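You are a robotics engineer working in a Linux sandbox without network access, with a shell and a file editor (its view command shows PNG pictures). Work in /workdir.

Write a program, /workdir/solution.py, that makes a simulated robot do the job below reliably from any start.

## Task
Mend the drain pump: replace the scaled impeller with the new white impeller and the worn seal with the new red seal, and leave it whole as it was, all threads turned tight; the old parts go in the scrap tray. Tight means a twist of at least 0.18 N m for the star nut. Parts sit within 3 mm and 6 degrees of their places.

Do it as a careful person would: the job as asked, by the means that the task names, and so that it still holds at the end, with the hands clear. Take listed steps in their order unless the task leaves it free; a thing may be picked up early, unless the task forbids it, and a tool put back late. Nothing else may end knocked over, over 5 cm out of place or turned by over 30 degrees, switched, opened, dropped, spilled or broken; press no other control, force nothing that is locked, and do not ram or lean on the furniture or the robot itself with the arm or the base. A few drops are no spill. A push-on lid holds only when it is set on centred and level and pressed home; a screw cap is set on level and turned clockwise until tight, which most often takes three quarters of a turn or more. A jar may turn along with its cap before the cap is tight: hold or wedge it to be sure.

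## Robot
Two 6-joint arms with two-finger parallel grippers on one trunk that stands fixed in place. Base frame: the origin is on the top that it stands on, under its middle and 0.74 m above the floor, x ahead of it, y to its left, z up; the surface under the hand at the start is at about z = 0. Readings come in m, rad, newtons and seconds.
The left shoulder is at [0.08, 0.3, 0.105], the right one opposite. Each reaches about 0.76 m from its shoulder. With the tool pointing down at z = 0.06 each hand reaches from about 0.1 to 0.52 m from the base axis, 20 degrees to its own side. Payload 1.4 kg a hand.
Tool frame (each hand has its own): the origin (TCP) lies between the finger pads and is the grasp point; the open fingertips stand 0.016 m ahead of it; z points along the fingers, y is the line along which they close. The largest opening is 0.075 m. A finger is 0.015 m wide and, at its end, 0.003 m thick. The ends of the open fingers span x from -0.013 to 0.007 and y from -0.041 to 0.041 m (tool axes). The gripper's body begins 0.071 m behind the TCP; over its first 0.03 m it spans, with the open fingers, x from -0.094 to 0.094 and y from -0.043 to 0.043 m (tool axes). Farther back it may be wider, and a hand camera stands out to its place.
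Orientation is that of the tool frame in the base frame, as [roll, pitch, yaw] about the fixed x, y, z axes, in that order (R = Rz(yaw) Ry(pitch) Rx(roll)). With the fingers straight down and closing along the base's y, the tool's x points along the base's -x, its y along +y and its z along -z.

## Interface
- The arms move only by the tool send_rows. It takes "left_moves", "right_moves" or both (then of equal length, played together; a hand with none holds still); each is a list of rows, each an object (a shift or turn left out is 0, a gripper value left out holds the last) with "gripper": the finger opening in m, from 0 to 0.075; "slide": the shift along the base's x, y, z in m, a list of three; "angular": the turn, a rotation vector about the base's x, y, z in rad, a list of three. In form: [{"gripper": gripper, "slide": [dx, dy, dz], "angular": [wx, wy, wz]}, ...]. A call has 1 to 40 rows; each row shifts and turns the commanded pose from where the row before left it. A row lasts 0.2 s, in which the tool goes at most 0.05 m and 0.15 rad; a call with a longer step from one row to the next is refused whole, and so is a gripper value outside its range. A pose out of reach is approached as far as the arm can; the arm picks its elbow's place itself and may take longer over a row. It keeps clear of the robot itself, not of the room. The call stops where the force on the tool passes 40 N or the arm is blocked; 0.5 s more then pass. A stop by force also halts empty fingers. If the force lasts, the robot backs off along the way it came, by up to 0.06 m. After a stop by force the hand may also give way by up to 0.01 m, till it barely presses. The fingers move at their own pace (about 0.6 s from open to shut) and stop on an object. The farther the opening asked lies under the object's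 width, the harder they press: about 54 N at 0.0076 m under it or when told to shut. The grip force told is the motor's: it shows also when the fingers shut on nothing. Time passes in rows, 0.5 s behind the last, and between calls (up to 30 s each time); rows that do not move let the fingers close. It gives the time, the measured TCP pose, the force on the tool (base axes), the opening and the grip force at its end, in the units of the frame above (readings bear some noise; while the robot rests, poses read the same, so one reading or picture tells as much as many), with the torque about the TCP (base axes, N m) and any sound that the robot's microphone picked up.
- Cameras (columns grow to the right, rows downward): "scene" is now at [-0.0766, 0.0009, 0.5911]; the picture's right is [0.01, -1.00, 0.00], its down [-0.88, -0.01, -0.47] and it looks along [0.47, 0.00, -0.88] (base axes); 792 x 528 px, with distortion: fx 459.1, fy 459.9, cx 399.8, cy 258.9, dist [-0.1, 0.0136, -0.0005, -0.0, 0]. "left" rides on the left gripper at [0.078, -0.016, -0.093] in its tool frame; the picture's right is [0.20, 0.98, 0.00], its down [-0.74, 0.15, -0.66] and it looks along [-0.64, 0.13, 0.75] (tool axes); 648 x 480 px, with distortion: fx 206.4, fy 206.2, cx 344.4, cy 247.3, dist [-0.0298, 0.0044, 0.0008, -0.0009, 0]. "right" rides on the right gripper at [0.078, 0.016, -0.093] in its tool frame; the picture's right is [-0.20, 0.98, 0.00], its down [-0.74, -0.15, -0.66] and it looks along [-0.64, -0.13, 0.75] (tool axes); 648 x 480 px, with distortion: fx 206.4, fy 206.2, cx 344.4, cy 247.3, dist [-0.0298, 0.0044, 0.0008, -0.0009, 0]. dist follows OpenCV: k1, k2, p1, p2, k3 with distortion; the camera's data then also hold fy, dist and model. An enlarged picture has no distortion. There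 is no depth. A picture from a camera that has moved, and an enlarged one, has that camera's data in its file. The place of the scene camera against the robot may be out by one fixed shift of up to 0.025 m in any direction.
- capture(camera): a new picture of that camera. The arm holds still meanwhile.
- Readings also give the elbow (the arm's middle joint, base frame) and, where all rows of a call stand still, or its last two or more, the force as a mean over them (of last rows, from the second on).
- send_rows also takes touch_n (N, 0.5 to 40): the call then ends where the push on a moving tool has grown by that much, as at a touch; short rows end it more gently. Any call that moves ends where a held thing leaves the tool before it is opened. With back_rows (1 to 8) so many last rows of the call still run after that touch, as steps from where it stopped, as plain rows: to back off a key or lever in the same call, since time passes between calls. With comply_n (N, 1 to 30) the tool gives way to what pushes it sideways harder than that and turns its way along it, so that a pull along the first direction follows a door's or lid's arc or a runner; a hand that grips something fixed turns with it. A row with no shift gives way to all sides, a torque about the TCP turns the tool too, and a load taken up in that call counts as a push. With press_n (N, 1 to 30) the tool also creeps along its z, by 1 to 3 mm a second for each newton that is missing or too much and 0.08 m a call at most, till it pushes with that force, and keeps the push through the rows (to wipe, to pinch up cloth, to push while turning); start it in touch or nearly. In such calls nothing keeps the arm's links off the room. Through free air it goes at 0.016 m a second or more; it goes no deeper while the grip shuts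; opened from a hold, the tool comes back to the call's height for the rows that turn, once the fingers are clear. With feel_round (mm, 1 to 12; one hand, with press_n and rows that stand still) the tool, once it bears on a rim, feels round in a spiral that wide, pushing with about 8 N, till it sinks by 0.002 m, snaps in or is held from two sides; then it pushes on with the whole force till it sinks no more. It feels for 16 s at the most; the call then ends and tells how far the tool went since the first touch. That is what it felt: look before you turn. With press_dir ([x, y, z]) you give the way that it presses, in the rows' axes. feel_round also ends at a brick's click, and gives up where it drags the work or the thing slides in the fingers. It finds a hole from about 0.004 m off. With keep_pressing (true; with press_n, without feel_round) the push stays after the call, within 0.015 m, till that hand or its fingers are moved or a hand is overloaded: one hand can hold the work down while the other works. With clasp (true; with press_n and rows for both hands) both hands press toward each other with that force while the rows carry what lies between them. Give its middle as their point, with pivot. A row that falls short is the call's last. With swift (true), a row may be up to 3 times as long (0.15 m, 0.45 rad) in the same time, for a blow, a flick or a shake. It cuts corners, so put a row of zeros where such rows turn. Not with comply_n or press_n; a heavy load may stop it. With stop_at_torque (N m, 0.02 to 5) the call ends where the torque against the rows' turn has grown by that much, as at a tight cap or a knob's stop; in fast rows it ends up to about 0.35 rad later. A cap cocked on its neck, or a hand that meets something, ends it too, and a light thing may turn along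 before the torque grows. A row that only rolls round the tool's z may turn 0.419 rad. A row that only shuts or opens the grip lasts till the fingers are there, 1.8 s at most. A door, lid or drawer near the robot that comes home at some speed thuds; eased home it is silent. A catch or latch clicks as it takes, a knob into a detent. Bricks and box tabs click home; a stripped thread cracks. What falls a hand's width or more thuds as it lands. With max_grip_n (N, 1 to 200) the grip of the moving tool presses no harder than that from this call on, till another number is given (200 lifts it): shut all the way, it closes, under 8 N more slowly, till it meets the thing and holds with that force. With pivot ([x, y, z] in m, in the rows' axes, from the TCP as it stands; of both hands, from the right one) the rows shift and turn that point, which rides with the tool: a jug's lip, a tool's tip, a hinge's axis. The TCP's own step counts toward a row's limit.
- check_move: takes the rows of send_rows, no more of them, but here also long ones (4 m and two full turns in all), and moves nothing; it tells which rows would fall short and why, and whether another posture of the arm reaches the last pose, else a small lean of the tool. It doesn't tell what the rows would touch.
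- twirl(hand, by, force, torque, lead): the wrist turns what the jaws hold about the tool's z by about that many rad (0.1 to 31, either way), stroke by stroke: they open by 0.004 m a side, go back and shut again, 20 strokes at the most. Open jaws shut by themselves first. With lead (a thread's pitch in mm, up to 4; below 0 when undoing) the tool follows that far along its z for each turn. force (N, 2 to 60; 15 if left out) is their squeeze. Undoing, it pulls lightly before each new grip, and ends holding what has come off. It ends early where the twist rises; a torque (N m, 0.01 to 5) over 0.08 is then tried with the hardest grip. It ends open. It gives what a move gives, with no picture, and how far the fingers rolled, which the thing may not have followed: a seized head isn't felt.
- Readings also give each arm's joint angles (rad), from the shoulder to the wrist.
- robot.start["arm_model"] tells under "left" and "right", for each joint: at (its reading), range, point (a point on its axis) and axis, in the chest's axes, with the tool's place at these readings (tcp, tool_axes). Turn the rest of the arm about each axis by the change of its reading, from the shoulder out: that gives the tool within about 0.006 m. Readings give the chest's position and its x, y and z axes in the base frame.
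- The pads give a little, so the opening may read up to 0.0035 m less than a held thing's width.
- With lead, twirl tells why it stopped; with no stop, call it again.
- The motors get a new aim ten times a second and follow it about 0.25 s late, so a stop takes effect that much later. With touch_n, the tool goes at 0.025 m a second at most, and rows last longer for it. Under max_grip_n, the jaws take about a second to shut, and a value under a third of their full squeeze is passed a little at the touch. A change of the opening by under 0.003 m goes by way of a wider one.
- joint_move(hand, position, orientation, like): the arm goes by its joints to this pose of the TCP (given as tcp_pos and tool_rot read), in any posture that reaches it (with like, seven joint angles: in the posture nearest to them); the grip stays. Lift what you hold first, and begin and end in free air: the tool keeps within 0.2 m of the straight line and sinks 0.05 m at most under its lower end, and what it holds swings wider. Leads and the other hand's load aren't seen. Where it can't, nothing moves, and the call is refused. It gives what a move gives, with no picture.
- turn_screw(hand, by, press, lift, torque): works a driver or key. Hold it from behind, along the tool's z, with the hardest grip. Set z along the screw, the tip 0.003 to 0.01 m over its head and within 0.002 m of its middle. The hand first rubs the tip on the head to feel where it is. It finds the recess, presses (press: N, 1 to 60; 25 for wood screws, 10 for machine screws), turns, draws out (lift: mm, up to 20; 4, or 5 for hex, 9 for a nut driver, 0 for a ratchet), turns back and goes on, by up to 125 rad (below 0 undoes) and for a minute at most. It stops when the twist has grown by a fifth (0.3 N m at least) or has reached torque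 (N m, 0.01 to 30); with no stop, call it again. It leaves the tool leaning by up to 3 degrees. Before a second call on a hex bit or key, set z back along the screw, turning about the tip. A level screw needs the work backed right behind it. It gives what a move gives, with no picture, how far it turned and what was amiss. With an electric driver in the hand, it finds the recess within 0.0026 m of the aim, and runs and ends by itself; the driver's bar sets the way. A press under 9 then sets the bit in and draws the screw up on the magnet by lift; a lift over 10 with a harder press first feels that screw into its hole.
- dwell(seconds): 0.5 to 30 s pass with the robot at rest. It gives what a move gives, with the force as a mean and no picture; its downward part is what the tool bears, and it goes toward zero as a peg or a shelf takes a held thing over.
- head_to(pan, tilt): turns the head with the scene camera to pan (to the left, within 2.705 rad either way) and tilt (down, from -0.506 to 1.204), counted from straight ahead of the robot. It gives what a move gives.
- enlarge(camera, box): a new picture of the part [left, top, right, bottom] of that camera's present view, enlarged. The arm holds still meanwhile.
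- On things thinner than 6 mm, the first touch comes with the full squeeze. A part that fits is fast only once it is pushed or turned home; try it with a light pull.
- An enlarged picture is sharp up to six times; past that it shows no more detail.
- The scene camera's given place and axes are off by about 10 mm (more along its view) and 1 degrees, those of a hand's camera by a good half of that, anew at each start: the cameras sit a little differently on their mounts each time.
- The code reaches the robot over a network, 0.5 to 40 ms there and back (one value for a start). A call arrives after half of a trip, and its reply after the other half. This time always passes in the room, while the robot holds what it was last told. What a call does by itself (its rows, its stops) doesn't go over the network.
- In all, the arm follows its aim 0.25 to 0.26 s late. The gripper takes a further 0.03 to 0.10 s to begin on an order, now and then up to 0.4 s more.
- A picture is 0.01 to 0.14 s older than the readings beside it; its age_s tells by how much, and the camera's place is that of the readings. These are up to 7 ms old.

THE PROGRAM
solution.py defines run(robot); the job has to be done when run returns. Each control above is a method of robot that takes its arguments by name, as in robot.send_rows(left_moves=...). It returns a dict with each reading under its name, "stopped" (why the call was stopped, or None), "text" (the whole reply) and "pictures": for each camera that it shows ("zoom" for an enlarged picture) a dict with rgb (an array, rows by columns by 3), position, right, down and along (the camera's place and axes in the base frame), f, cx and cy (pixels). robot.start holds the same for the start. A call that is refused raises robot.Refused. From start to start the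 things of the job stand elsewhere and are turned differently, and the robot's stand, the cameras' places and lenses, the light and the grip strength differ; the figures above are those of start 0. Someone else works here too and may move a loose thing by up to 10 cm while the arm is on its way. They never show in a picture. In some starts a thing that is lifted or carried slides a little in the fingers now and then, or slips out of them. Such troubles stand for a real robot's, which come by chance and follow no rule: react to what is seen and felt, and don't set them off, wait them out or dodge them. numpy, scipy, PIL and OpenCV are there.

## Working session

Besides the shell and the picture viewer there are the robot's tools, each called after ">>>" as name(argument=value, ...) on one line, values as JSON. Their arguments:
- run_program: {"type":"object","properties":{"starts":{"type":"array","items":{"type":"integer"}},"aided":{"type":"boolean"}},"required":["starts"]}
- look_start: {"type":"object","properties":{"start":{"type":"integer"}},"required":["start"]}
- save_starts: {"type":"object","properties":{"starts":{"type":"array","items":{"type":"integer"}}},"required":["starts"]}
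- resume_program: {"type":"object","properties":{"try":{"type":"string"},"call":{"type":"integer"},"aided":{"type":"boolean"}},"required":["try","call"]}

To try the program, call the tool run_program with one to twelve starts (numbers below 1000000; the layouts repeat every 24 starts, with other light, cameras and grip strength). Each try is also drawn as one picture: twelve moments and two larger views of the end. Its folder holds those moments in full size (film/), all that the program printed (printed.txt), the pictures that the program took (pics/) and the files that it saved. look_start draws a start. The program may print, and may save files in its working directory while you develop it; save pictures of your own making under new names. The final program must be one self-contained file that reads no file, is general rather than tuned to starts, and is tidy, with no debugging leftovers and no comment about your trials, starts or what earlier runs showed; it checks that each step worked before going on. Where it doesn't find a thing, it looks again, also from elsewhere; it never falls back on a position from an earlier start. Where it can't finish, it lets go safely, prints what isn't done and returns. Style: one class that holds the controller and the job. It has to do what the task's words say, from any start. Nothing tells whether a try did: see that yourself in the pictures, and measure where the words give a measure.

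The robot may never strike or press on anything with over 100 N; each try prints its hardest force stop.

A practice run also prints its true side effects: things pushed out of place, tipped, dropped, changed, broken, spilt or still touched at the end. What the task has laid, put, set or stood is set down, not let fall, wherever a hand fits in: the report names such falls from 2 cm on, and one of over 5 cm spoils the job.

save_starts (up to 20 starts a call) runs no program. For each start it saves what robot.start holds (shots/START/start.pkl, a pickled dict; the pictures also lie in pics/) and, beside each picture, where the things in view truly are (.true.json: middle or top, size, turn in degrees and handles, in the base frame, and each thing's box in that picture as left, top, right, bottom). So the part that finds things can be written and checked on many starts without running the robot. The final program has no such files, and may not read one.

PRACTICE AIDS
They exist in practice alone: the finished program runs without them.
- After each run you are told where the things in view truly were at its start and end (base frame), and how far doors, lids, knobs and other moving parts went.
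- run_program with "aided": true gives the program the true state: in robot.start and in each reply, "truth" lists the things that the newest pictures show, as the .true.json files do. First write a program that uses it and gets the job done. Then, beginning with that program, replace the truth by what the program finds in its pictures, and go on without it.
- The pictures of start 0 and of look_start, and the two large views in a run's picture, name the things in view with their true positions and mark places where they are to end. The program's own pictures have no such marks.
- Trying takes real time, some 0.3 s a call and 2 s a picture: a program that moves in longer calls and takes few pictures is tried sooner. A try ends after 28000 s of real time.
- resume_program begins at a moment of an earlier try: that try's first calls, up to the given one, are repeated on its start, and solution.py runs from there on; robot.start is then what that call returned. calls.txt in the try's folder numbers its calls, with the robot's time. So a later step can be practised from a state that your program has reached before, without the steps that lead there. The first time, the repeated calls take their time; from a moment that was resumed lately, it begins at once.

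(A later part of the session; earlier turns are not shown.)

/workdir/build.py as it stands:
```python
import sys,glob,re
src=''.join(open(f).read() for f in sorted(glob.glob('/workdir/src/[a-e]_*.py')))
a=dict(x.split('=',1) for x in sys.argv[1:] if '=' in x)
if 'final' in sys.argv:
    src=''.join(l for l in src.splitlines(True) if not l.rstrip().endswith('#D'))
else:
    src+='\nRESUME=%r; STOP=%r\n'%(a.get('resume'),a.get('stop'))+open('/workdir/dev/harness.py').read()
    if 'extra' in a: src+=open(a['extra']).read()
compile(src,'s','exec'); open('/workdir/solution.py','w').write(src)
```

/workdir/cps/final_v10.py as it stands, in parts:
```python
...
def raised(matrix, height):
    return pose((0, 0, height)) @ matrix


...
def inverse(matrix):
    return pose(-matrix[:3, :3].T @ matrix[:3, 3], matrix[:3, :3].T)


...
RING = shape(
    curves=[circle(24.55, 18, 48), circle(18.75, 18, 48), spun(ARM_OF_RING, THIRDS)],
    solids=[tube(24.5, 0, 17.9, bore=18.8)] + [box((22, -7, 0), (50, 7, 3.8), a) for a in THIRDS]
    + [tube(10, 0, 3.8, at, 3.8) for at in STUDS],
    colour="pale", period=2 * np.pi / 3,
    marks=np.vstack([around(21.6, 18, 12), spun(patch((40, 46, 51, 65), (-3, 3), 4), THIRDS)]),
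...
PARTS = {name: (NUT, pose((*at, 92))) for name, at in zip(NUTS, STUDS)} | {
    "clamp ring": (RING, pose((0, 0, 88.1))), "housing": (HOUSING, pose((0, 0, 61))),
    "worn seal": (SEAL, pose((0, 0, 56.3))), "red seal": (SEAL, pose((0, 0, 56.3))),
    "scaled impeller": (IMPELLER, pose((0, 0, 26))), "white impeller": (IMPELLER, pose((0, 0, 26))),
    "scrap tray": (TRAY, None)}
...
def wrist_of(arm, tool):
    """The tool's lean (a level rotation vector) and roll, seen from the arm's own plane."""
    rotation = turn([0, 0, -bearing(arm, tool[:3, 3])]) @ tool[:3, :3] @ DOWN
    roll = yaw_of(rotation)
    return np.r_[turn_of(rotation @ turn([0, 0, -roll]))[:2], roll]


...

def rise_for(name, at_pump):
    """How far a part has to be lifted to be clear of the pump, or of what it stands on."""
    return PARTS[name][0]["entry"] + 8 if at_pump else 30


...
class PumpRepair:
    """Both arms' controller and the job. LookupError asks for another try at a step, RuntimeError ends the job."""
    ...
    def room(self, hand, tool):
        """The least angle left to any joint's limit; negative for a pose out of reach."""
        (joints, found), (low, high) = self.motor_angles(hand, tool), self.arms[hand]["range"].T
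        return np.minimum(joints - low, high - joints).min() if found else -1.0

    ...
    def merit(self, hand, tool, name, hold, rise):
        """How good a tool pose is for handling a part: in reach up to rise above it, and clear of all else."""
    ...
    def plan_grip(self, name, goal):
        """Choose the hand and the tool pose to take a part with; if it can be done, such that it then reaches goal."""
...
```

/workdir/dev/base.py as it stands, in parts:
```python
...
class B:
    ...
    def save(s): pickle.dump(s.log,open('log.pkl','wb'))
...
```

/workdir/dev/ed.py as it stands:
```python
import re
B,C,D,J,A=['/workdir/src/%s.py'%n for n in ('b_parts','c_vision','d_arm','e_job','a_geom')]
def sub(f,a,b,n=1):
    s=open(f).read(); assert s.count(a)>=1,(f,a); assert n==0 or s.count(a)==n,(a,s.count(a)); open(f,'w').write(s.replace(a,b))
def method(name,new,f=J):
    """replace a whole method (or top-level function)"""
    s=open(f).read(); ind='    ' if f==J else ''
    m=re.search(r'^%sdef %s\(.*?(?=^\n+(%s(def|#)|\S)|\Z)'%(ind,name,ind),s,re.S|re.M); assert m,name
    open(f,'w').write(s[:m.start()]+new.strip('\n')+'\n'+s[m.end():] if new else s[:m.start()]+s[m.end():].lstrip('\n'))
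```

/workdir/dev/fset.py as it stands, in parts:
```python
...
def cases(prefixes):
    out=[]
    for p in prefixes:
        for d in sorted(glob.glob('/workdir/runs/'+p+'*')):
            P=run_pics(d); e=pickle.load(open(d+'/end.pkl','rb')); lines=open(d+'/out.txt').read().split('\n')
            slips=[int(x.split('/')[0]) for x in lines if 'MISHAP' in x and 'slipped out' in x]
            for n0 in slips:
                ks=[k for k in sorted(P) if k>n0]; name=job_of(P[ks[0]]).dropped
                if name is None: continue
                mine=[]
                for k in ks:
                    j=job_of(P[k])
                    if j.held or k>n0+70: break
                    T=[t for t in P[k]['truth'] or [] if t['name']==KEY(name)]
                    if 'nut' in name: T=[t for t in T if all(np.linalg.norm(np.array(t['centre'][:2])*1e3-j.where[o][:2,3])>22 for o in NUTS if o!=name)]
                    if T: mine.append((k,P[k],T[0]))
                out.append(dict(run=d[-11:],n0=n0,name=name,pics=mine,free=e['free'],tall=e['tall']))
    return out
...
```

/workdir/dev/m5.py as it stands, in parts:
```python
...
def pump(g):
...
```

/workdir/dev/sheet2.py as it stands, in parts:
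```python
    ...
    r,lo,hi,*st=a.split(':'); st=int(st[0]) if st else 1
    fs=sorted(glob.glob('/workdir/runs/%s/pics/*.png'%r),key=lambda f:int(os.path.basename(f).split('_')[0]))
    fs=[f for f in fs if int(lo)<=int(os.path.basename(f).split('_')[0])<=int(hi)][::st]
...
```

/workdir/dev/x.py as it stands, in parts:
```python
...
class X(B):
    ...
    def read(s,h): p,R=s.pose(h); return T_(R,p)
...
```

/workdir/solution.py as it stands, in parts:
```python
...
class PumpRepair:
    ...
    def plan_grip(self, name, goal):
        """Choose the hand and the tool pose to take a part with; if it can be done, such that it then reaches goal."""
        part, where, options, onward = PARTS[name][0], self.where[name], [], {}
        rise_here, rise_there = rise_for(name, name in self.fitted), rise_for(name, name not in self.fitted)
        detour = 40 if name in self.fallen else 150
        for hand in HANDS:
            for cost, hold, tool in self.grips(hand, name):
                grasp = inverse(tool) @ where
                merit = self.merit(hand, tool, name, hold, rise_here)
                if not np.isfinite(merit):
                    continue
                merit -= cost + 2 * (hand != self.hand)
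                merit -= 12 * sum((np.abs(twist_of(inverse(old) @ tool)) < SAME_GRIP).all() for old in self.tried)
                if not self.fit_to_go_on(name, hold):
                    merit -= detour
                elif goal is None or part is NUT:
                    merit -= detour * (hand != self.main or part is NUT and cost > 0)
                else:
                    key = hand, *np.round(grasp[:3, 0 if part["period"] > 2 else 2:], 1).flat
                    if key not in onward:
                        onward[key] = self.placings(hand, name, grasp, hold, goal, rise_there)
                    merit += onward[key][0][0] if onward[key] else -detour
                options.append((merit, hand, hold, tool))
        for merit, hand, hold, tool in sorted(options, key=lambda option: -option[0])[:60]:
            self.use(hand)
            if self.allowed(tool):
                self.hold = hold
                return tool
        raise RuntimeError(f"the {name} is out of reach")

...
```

View /workdir/v/a.png

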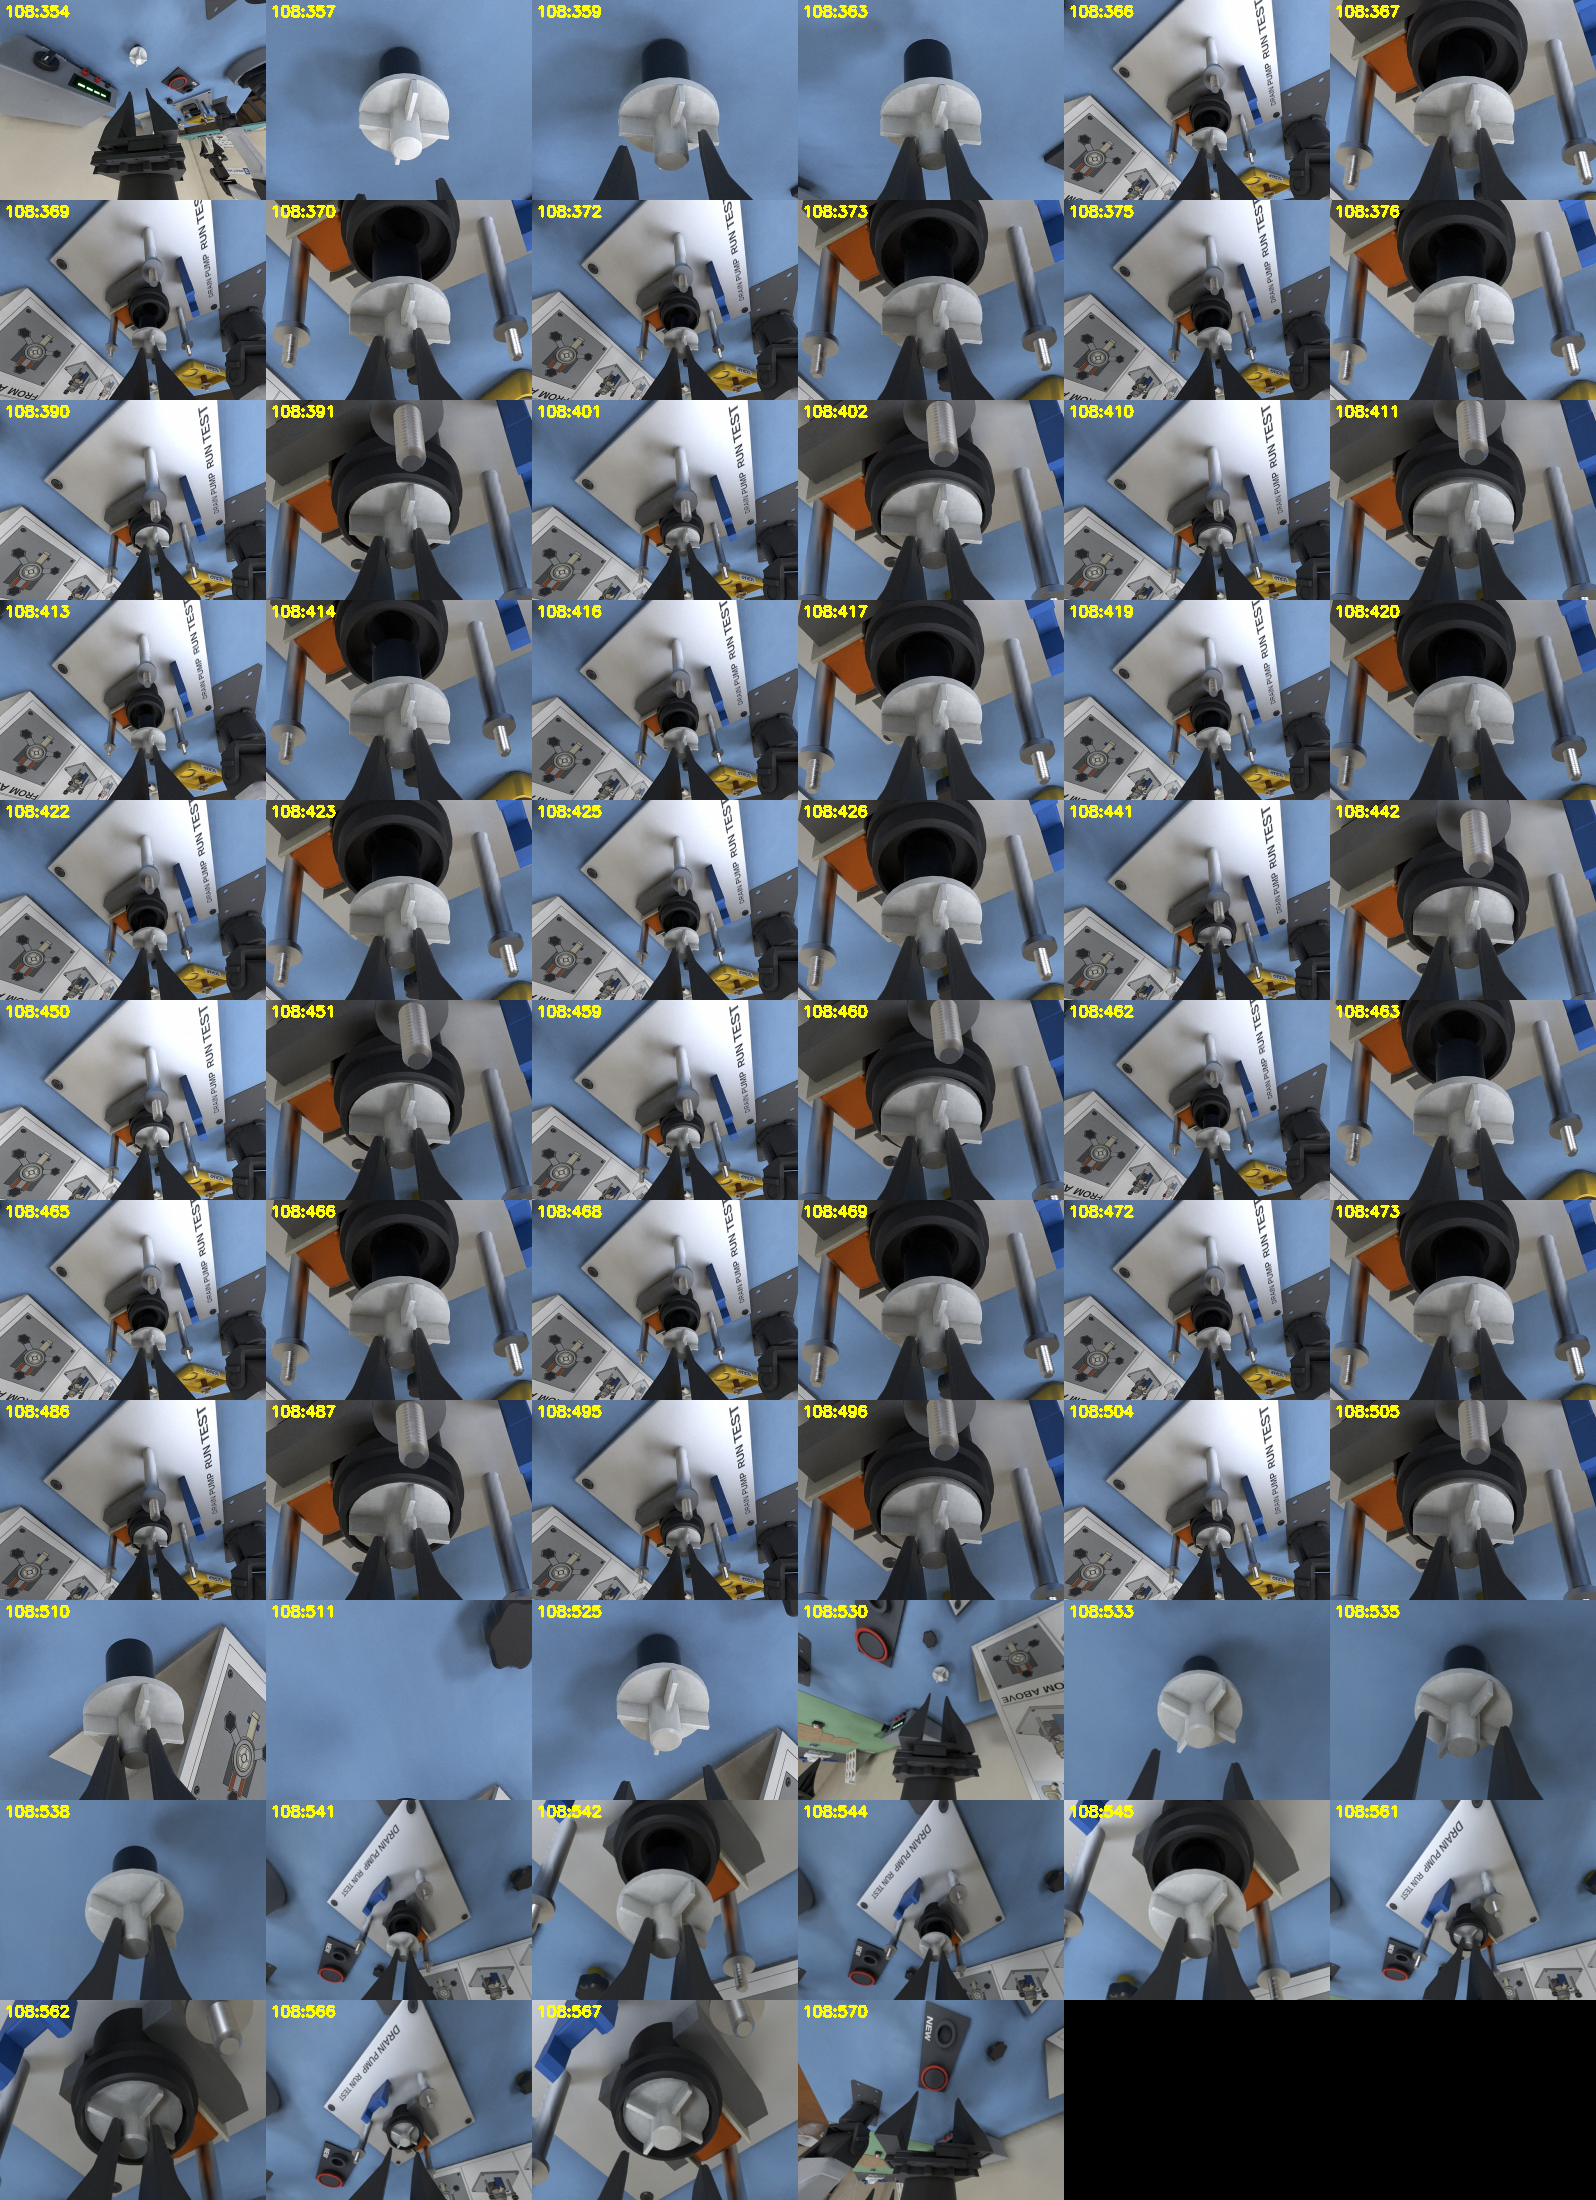

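```bash
cd /workdir; cat > dev/inside.py <<'EOF'
# inside.py prefix : per try, the picture after the old impeller is let go in the tray, and the one after the red seal is let go
import sys,glob,os,json,cv2,numpy as np
from PIL import Image
runs=sorted(glob.glob('/workdir/runs/'+sys.argv[1]+'*'),key=lambda d:int(d.split('start')[1])); ims=[]
for d in runs:
    fs=sorted(glob.glob(d+'/pics/*_zoom.png'),key=lambda f:int(os.path.basename(f).split('_')[0]))
    small=[cv2.resize(np.array(Image.open(f).convert('RGB')),(266,200),interpolation=cv2.INTER_AREA) for f in fs]
    x=[s.astype(float)+1 for s in small]
    yel=np.array([((s[...,1]/s[...,2]>1.8)&(s[...,0]/s[...,1]<1.7)).mean() for s in x]); red=np.array([((s[...,0]/s[...,1]>1.8)&(s[...,1]/s[...,2]<1.35)).mean() for s in x])
    r=np.flatnonzero(red>0.035)[-1]; y=np.flatnonzero(yel[:r]>0.4)[-1]
    for k in (y-1,y,r):
        im=small[k].copy(); cv2.putText(im,d.split('start')[1]+':'+os.path.basename(fs[k])[:3],(4,16),0,.5,(255,255,255),2); ims.append(im)
c=6; ims+=[ims[0]*0]*(-len(ims)%c); Image.fromarray(np.vstack([np.hstack(ims[i:i+c]) for i in range(0,len(ims),c)])).save('/workdir/v/a.png')
EOF
python3 dev/inside.py 026
```

```text
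(no output)
```

View /workdir/v/a.png

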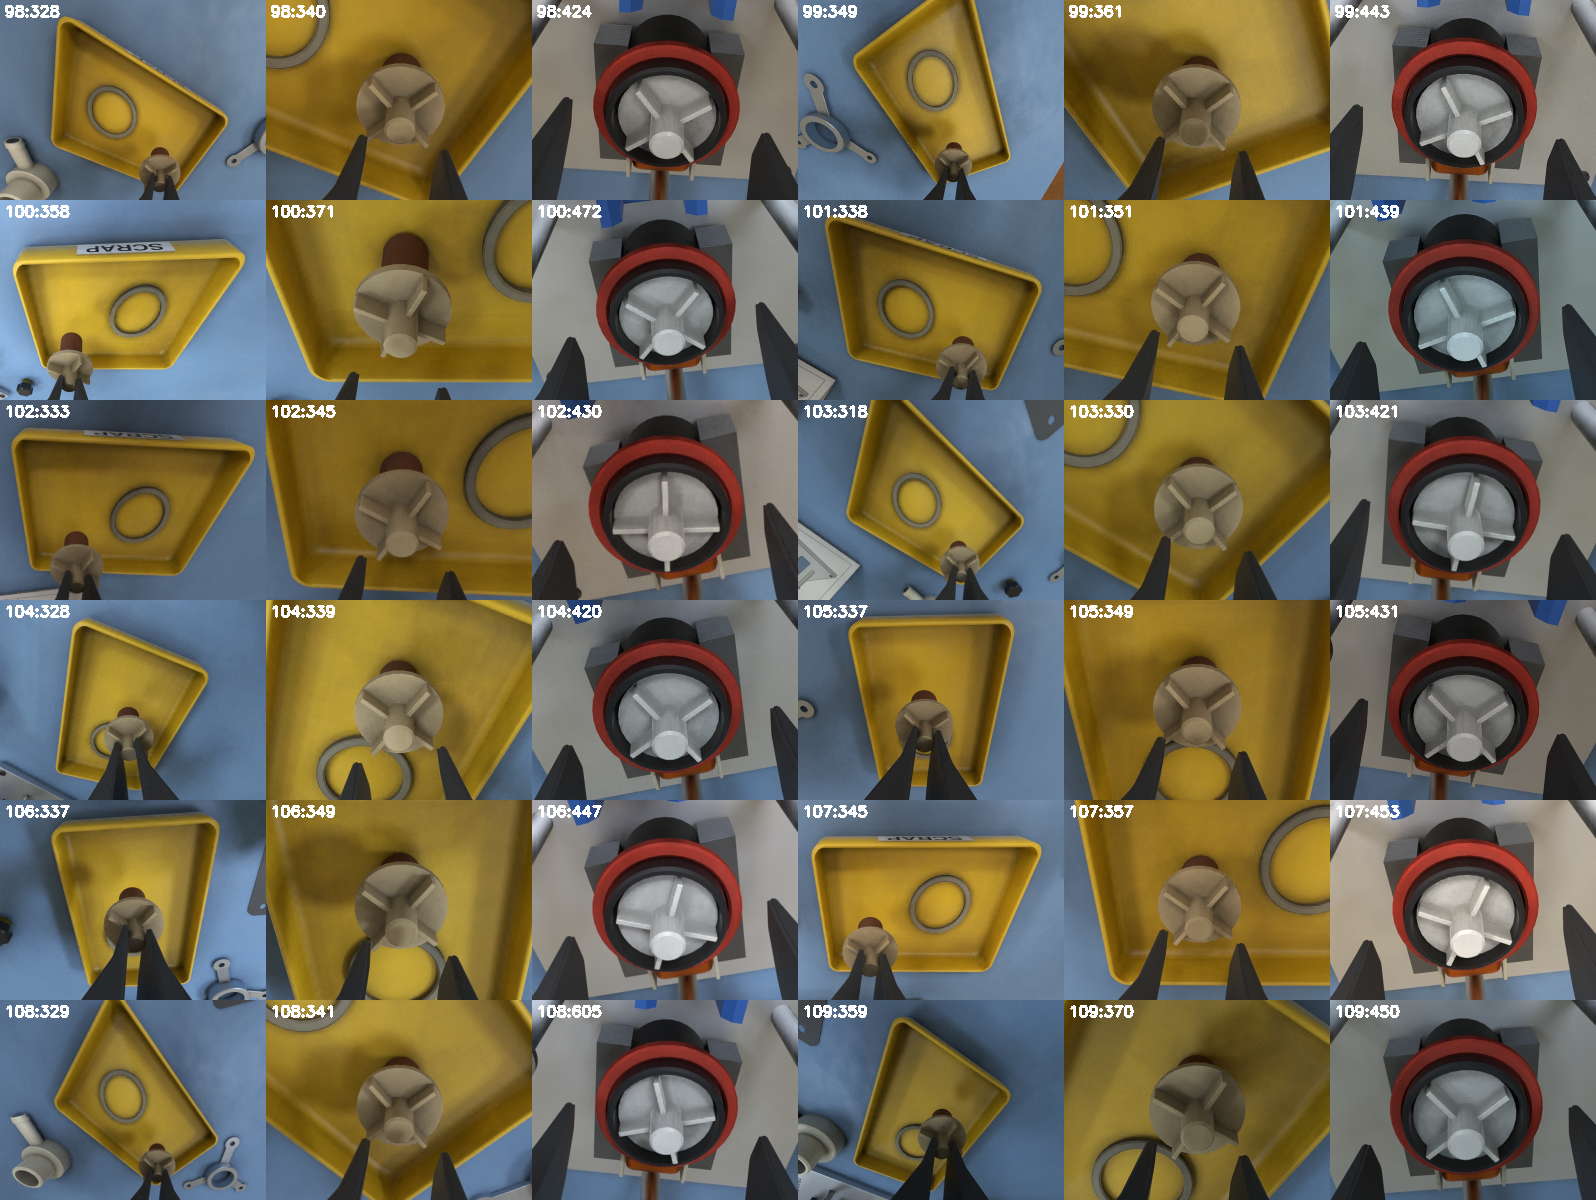

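```bash
cd /workdir; grep -n "def rise_for" -A6 src/*.py; grep -h "plan clamp ring" runs/0{17,18,19,20,21,22,23,25}_*/out.txt 2>/dev/null | sed 's/.*plan clamp ring //' | awk '{print}' | sed 's/(0, 11.*//' | tr -d '[]' | awk '{printf "%s tilt %.1f\n",$1,$4}' | sort | uniq -c; cat > /tmp/r2.py <<'EOF'
import pickle,sys,glob,numpy as np,os
np.set_printoptions(precision=2,suppress=True,linewidth=200)
exec(open('/workdir/cps/final_v10.py').read())
for d in sorted(glob.glob('/workdir/runs/025_*')+glob.glob('/workdir/runs/023_*')+glob.glob('/workdir/runs/021_*')+glob.glob('/workdir/runs/022_*')):
    if not os.path.exists(d+'/out.txt'): continue
    L=[l for l in open(d+'/out.txt') if '===== put back the clamp ring' in l or '===== fit the clamp ring' in l]
    if not L: continue
    j=PumpRepair.__new__(PumpRepair); j.__dict__.update(pickle.load(open(d+'/cp_%s.pkl'%L[0].split('/')[0],'rb')))
    j.__dict__.setdefault('fallen',set()); j.__dict__.setdefault('tried',[])
    name='clamp ring'; goal=j.pump@PARTS[name][1]; hold=RING['holds'][0]
    j.use=lambda h: setattr(j,'hand',h); j.allowed=lambda t: True
    out=[]; h0=j.hand
    for extra in (0,14):
        j.hand=h0
        rf=lambda n,f,e=extra: (PARTS[n][0]['entry']+8+e if f else 30)
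        globals()['rise_for']=rf
        try: tool=j.plan_grip(name,goal)
        except Exception as e: out.append(repr(e)); continue
        g=inverse(tool)@j.where[name]; t=goal@inverse(g)
        out.append('%s wrist %s -> roll %5.2f room42 %5.2f m %.1f'%(j.hand,wrist_of(j.arms[j.hand],tool)[1:],wrist_of(j.arms[j.hand],t)[2],j.room(j.hand,raised(t,42)),j.merit(j.hand,t,name,hold,42)))
    print(os.path.basename(d),'y%4.0f'%j.pump[1,3],' | '.join(out))
EOF
python3 /tmp/r2.py
```

```text
src/d_arm.py:74:def rise_for(name, at_pump):
src/d_arm.py-75-    """How far a part has to be lifted to be clear of the pump, or of what it stands on."""
src/d_arm.py-76-    return PARTS[name][0]["entry"] + 8 if at_pump else 30
src/d_arm.py-77-
src/d_arm.py-78-
src/d_arm.py-79-def tipped(where):
src/d_arm.py-80-    return lean_of(where) > 0.15
     11 left tilt -0.1
      1 left tilt -0.4
     70 left tilt 0.0
      1 right tilt -0.0
      4 right tilt -0.1
     51 right tilt 0.0
021_start61 y -49 right wrist [0. 0.] -> roll -0.21 room42  0.05 m -15.8 | right wrist [-0.1   0.17] -> roll -0.04 room42  0.16 m -13.6
021_start65 y -50 right wrist [0. 0.] -> roll  0.53 room42  0.09 m -15.3 | right wrist [-0.09 -0.5 ] -> roll  0.03 room42  0.19 m -13.6
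022_start70 y-151 right wrist [0.   0.83] -> roll -0.05 room42  0.08 m -14.9 | right wrist [-0.07  0.84] -> roll -0.05 room42  0.15 m -13.6
022_start72 y  -1 right wrist [-0.1  -0.17] -> roll  0.10 room42  0.14 m -14.0 | right wrist [-0.1  -0.17] -> roll  0.10 room42  0.14 m -14.0
022_start73 y-149 right wrist [0.   0.67] -> roll -0.26 room42  0.10 m -14.8 | right wrist [-0.07  0.84] -> roll -0.09 room42  0.17 m -13.7
022_start78 y -50 right wrist [0. 0.] -> roll  0.07 room42  0.11 m -14.5 | right wrist [-0.1  0. ] -> roll  0.07 room42  0.21 m -13.7
022_start79 y 150 left wrist [ 0.  -1.5] -> roll  0.37 room42  0.12 m -14.5 | left wrist [ 0.  -1.5] -> roll  0.37 room42  0.12 m -14.5
022_start81 y 149 left wrist [0. 0.] -> roll  0.35 room42  0.11 m -14.7 | left wrist [0. 0.] -> roll  0.35 room42  0.11 m -14.7
023_start71 y-150 right wrist [ 0.   -0.33] -> roll  0.02 room42  0.09 m -14.8 | right wrist [-0.09 -0.33] -> roll  0.02 room42  0.16 m -13.6
023_start74 y 150 left wrist [-0.1   0.17] -> roll  0.01 room42  0.08 m -14.9 | left wrist [-0.2   0.17] -> roll  0.01 room42  0.16 m -13.7
023_start75 y 150 left wrist [0.   1.33] -> roll -1.51 room42  0.08 m -17.1 | left wrist [0.04 2.  ] -> roll -0.84 room42  0.14 m -14.9
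023_start76 y-150 right wrist [0.   0.67] -> roll -0.35 room42  0.10 m -15.0 | right wrist [-0.07  0.84] -> roll -0.18 room42  0.17 m -13.8
023_start77 y  50 left wrist [0. 0.] -> roll  0.37 room42  0.09 m -15.2 | left wrist [-0.09 -0.33] -> roll  0.03 room42  0.19 m -13.6
023_start80 y-150 right wrist [0. 0.] -> roll -0.15 room42  0.09 m -14.9 | right wrist [-0.1 -0. ] -> roll -0.15 room42  0.16 m -13.8
023_start82 y  50 left wrist [0.   0.17] -> roll  0.14 room42  0.07 m -15.4 | left wrist [-0.1   0.17] -> roll  0.14 room42  0.17 m -13.8
023_start83 y  51 left wrist [-0.09  0.5 ] -> roll  0.08 room42  0.12 m -14.2 | left wrist [-0.09  0.5 ] -> roll  0.08 room42  0.12 m -14.2
023_start85 y -49 right wrist [0. 0.] -> roll  0.57 room42  0.06 m -16.0 | right wrist [-0.1  -0.17] -> roll  0.40 room42  0.16 m -14.1
025_start10 y  49 left wrist [0. 0.] -> roll  0.03 room42  0.06 m -15.3 | left wrist [-0.1  0. ] -> roll  0.03 room42  0.17 m -13.6
025_start3 y 149 left wrist [0.   0.33] -> roll -0.52 room42  0.10 m -15.2 | left wrist [-0.07  0.84] -> roll -0.02 room42  0.18 m -13.6
025_start4 y-149 right wrist [0.   0.83] -> roll -0.19 room42  0.10 m -14.8 | right wrist [-0.07  0.84] -> roll -0.19 room42  0.17 m -13.8
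025_start5 y  52 left wrist [0. 0.] -> roll  0.17 room42  0.09 m -15.0 | left wrist [-0.1 -0. ] -> roll  0.17 room42  0.19 m -13.8
025_start6 y -50 right wrist [0. 0.] -> roll  0.05 room42  0.10 m -14.5 | right wrist [-0.1  0. ] -> roll  0.05 room42  0.21 m -13.7
025_start7 y 151 left wrist [0. 0.] -> roll  0.02 room42  0.12 m -14.0 | left wrist [0. 0.] -> roll  0.02 room42  0.12 m -14.0
025_start8 y-150 right wrist [ 0.  -0.5] -> roll -0.13 room42  0.09 m -14.8 | right wrist [-0.09 -0.33] -> roll  0.03 room42  0.16 m -13.6
025_start86 y 149 left wrist [ 0.   -0.83] -> roll  0.37 room42  0.14 m -14.2 | left wrist [ 0.   -0.83] -> roll  0.37 room42  0.14 m -14.2
025_start9 y 150 left wrist [0. 0.] -> roll  0.35 room42  0.12 m -14.6 | left wrist [0. 0.] -> roll  0.35 room42  0.12 m -14.6
025_start90 y 150 left wrist [ 0.   -0.33] -> roll  0.24 room42  0.10 m -14.7 | left wrist [-0.09 -0.5 ] -> roll  0.07 room42  0.18 m -13.7
025_start92 y 150 left wrist [-0.1 -0. ] -> roll  0.18 room42  0.12 m -14.3 | left wrist [-0.1 -0. ] -> roll  0.18 room42  0.12 m -14.3
025_start97 y-150 right wrist [0. 0.] -> roll  0.07 room42  0.10 m -14.6 | right wrist [-0.1 -0. ] -> roll  0.07 room42  0.17 m -13.7
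```

```bash
cd /workdir; cat > /tmp/e.py <<'EOF'
exec(open('/workdir/dev/ed.py').read())
sub(J,'''        detour = 40 if name in self.fallen else 150
''','''        rise_there += 12 * (part is RING)  # leeway, should the ring come to sit askew in the fingers
        detour = 40 if name in self.fallen else 150
''',1)
EOF
python3 /tmp/e.py; rm -rf src_v11; cp -r src src_v11; python3 build.py final; cp solution.py cps/final_v11.py; diff cps/final_v10.py solution.py; awk 'length>120' solution.py | wc -l; md5sum solution.py
sed -i "s/final_v10/final_v11/; s/for extra in (0,14)/for extra in (0,)/" /tmp/r2.py; python3 /tmp/r2.py | cut -c1-100
```

```text
1439a1440
>         rise_there += 12 * (part is RING)  # leeway, should the ring come to sit askew in the fingers
0
49daec45ca4ced905fcf388c2ae27887  solution.py
021_start61 y -49 right wrist [-0.1   0.17] -> roll -0.04 room42  0.16 m -13.6
021_start65 y -50 right wrist [-0.09 -0.5 ] -> roll  0.03 room42  0.19 m -13.6
022_start70 y-151 right wrist [-0.07  0.84] -> roll -0.05 room42  0.15 m -13.6
022_start72 y  -1 right wrist [-0.1  -0.17] -> roll  0.10 room42  0.14 m -14.0
022_start73 y-149 right wrist [0.   0.67] -> roll -0.26 room42  0.10 m -14.8
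022_start78 y -50 right wrist [0. 0.] -> roll  0.07 room42  0.11 m -14.5
022_start79 y 150 left wrist [ 0.  -1.5] -> roll  0.37 room42  0.12 m -14.5
022_start81 y 149 left wrist [0. 0.] -> roll  0.35 room42  0.11 m -14.7
023_start71 y-150 right wrist [-0.09 -0.33] -> roll  0.02 room42  0.16 m -13.6
023_start74 y 150 left wrist [-0.2   0.17] -> roll  0.01 room42  0.16 m -13.7
023_start75 y 150 left wrist [0. 2.] -> roll -0.84 room42  0.10 m -15.7
023_start76 y-150 right wrist [-0.07  0.84] -> roll -0.18 room42  0.17 m -13.8
023_start77 y  50 left wrist [-0.09 -0.33] -> roll  0.03 room42  0.19 m -13.6
023_start80 y-150 right wrist [-0.1 -0. ] -> roll -0.15 room42  0.16 m -13.8
023_start82 y  50 left wrist [-0.1   0.17] -> roll  0.14 room42  0.17 m -13.8
023_start83 y  51 left wrist [-0.09  0.5 ] -> roll  0.08 room42  0.12 m -14.2
023_start85 y -49 right wrist [-0.1  -0.17] -> roll  0.40 room42  0.16 m -14.1
025_start10 y  49 left wrist [-0.1  0. ] -> roll  0.03 room42  0.17 m -13.6
025_start3 y 149 left wrist [0.   0.33] -> roll -0.52 room42  0.10 m -15.2
025_start4 y-149 right wrist [-0.07  0.84] -> roll -0.19 room42  0.17 m -13.8
025_start5 y  52 left wrist [-0.1 -0. ] -> roll  0.17 room42  0.19 m -13.8
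025_start6 y -50 right wrist [0. 0.] -> roll  0.05 room42  0.10 m -14.5
025_start7 y 151 left wrist [0. 0.] -> roll  0.02 room42  0.12 m -14.0
025_start8 y-150 right wrist [-0.09 -0.33] -> roll  0.03 room42  0.16 m -13.6
025_start86 y 149 left wrist [ 0.   -0.83] -> roll  0.37 room42  0.14 m -14.2
025_start9 y 150 left wrist [0. 0.] -> roll  0.35 room42  0.12 m -14.6
025_start90 y 150 left wrist [ 0.   -0.33] -> roll  0.24 room42  0.10 m -14.7
025_start92 y 150 left wrist [-0.1 -0. ] -> roll  0.18 room42  0.12 m -14.3
025_start97 y-150 right wrist [0. 0.] -> roll  0.07 room42  0.10 m -14.6
```

```bash
cd /workdir; sed -i 's/rise_there += 12 \* (part is RING)/rise_there += 16 * (part is RING)/' src/e_job.py; rm -rf src_v11; cp -r src src_v11; python3 build.py final; cp solution.py cps/final_v11.py; diff cps/final_v10.py solution.py; md5sum solution.py; python3 /tmp/r2.py | cut -c1-100
```

```text
1439a1440
>         rise_there += 16 * (part is RING)  # leeway, should the ring come to sit askew in the fingers
14e9a675c917e6d9819270896f711a72  solution.py
021_start61 y -49 right wrist [-0.1   0.17] -> roll -0.04 room42  0.16 m -13.6
021_start65 y -50 right wrist [-0.09 -0.5 ] -> roll  0.03 room42  0.19 m -13.6
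022_start70 y-151 right wrist [-0.07  0.84] -> roll -0.05 room42  0.15 m -13.6
022_start72 y  -1 right wrist [-0.1  -0.17] -> roll  0.10 room42  0.14 m -14.0
022_start73 y-149 right wrist [-0.07  0.84] -> roll -0.09 room42  0.17 m -13.7
022_start78 y -50 right wrist [-0.1  0. ] -> roll  0.07 room42  0.21 m -13.7
022_start79 y 150 left wrist [ 0.  -1.5] -> roll  0.37 room42  0.12 m -14.5
022_start81 y 149 left wrist [ 0.   -0.17] -> roll  0.18 room42  0.11 m -14.4
023_start71 y-150 right wrist [-0.09 -0.33] -> roll  0.02 room42  0.16 m -13.6
023_start74 y 150 left wrist [-0.2   0.17] -> roll  0.01 room42  0.16 m -13.7
023_start75 y 150 left wrist [0.04 2.  ] -> roll -0.84 room42  0.14 m -14.9
023_start76 y-150 right wrist [-0.07  0.84] -> roll -0.18 room42  0.17 m -13.8
023_start77 y  50 left wrist [-0.09 -0.33] -> roll  0.03 room42  0.19 m -13.6
023_start80 y-150 right wrist [-0.1 -0. ] -> roll -0.15 room42  0.16 m -13.8
023_start82 y  50 left wrist [-0.1   0.17] -> roll  0.14 room42  0.17 m -13.8
023_start83 y  51 left wrist [-0.09  0.5 ] -> roll  0.08 room42  0.12 m -14.2
023_start85 y -49 right wrist [-0.1  -0.17] -> roll  0.40 room42  0.16 m -14.1
025_start10 y  49 left wrist [-0.1  0. ] -> roll  0.03 room42  0.17 m -13.6
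025_start3 y 149 left wrist [-0.07  0.84] -> roll -0.02 room42  0.18 m -13.6
025_start4 y-149 right wrist [-0.07  0.84] -> roll -0.19 room42  0.17 m -13.8
025_start5 y  52 left wrist [-0.1 -0. ] -> roll  0.17 room42  0.19 m -13.8
025_start6 y -50 right wrist [-0.1  0. ] -> roll  0.05 room42  0.21 m -13.7
025_start7 y 151 left wrist [0. 0.] -> roll  0.02 room42  0.12 m -14.0
025_start8 y-150 right wrist [-0.09 -0.33] -> roll  0.03 room42  0.16 m -13.6
025_start86 y 149 left wrist [ 0.   -0.83] -> roll  0.37 room42  0.14 m -14.2
025_start9 y 150 left wrist [0. 0.] -> roll  0.35 room42  0.12 m -14.6
025_start90 y 150 left wrist [-0.09 -0.5 ] -> roll  0.07 room42  0.18 m -13.7
025_start92 y 150 left wrist [-0.1 -0. ] -> roll  0.18 room42  0.12 m -14.3
025_start97 y-150 right wrist [-0.1 -0. ] -> roll  0.07 room42  0.17 m -13.7
```

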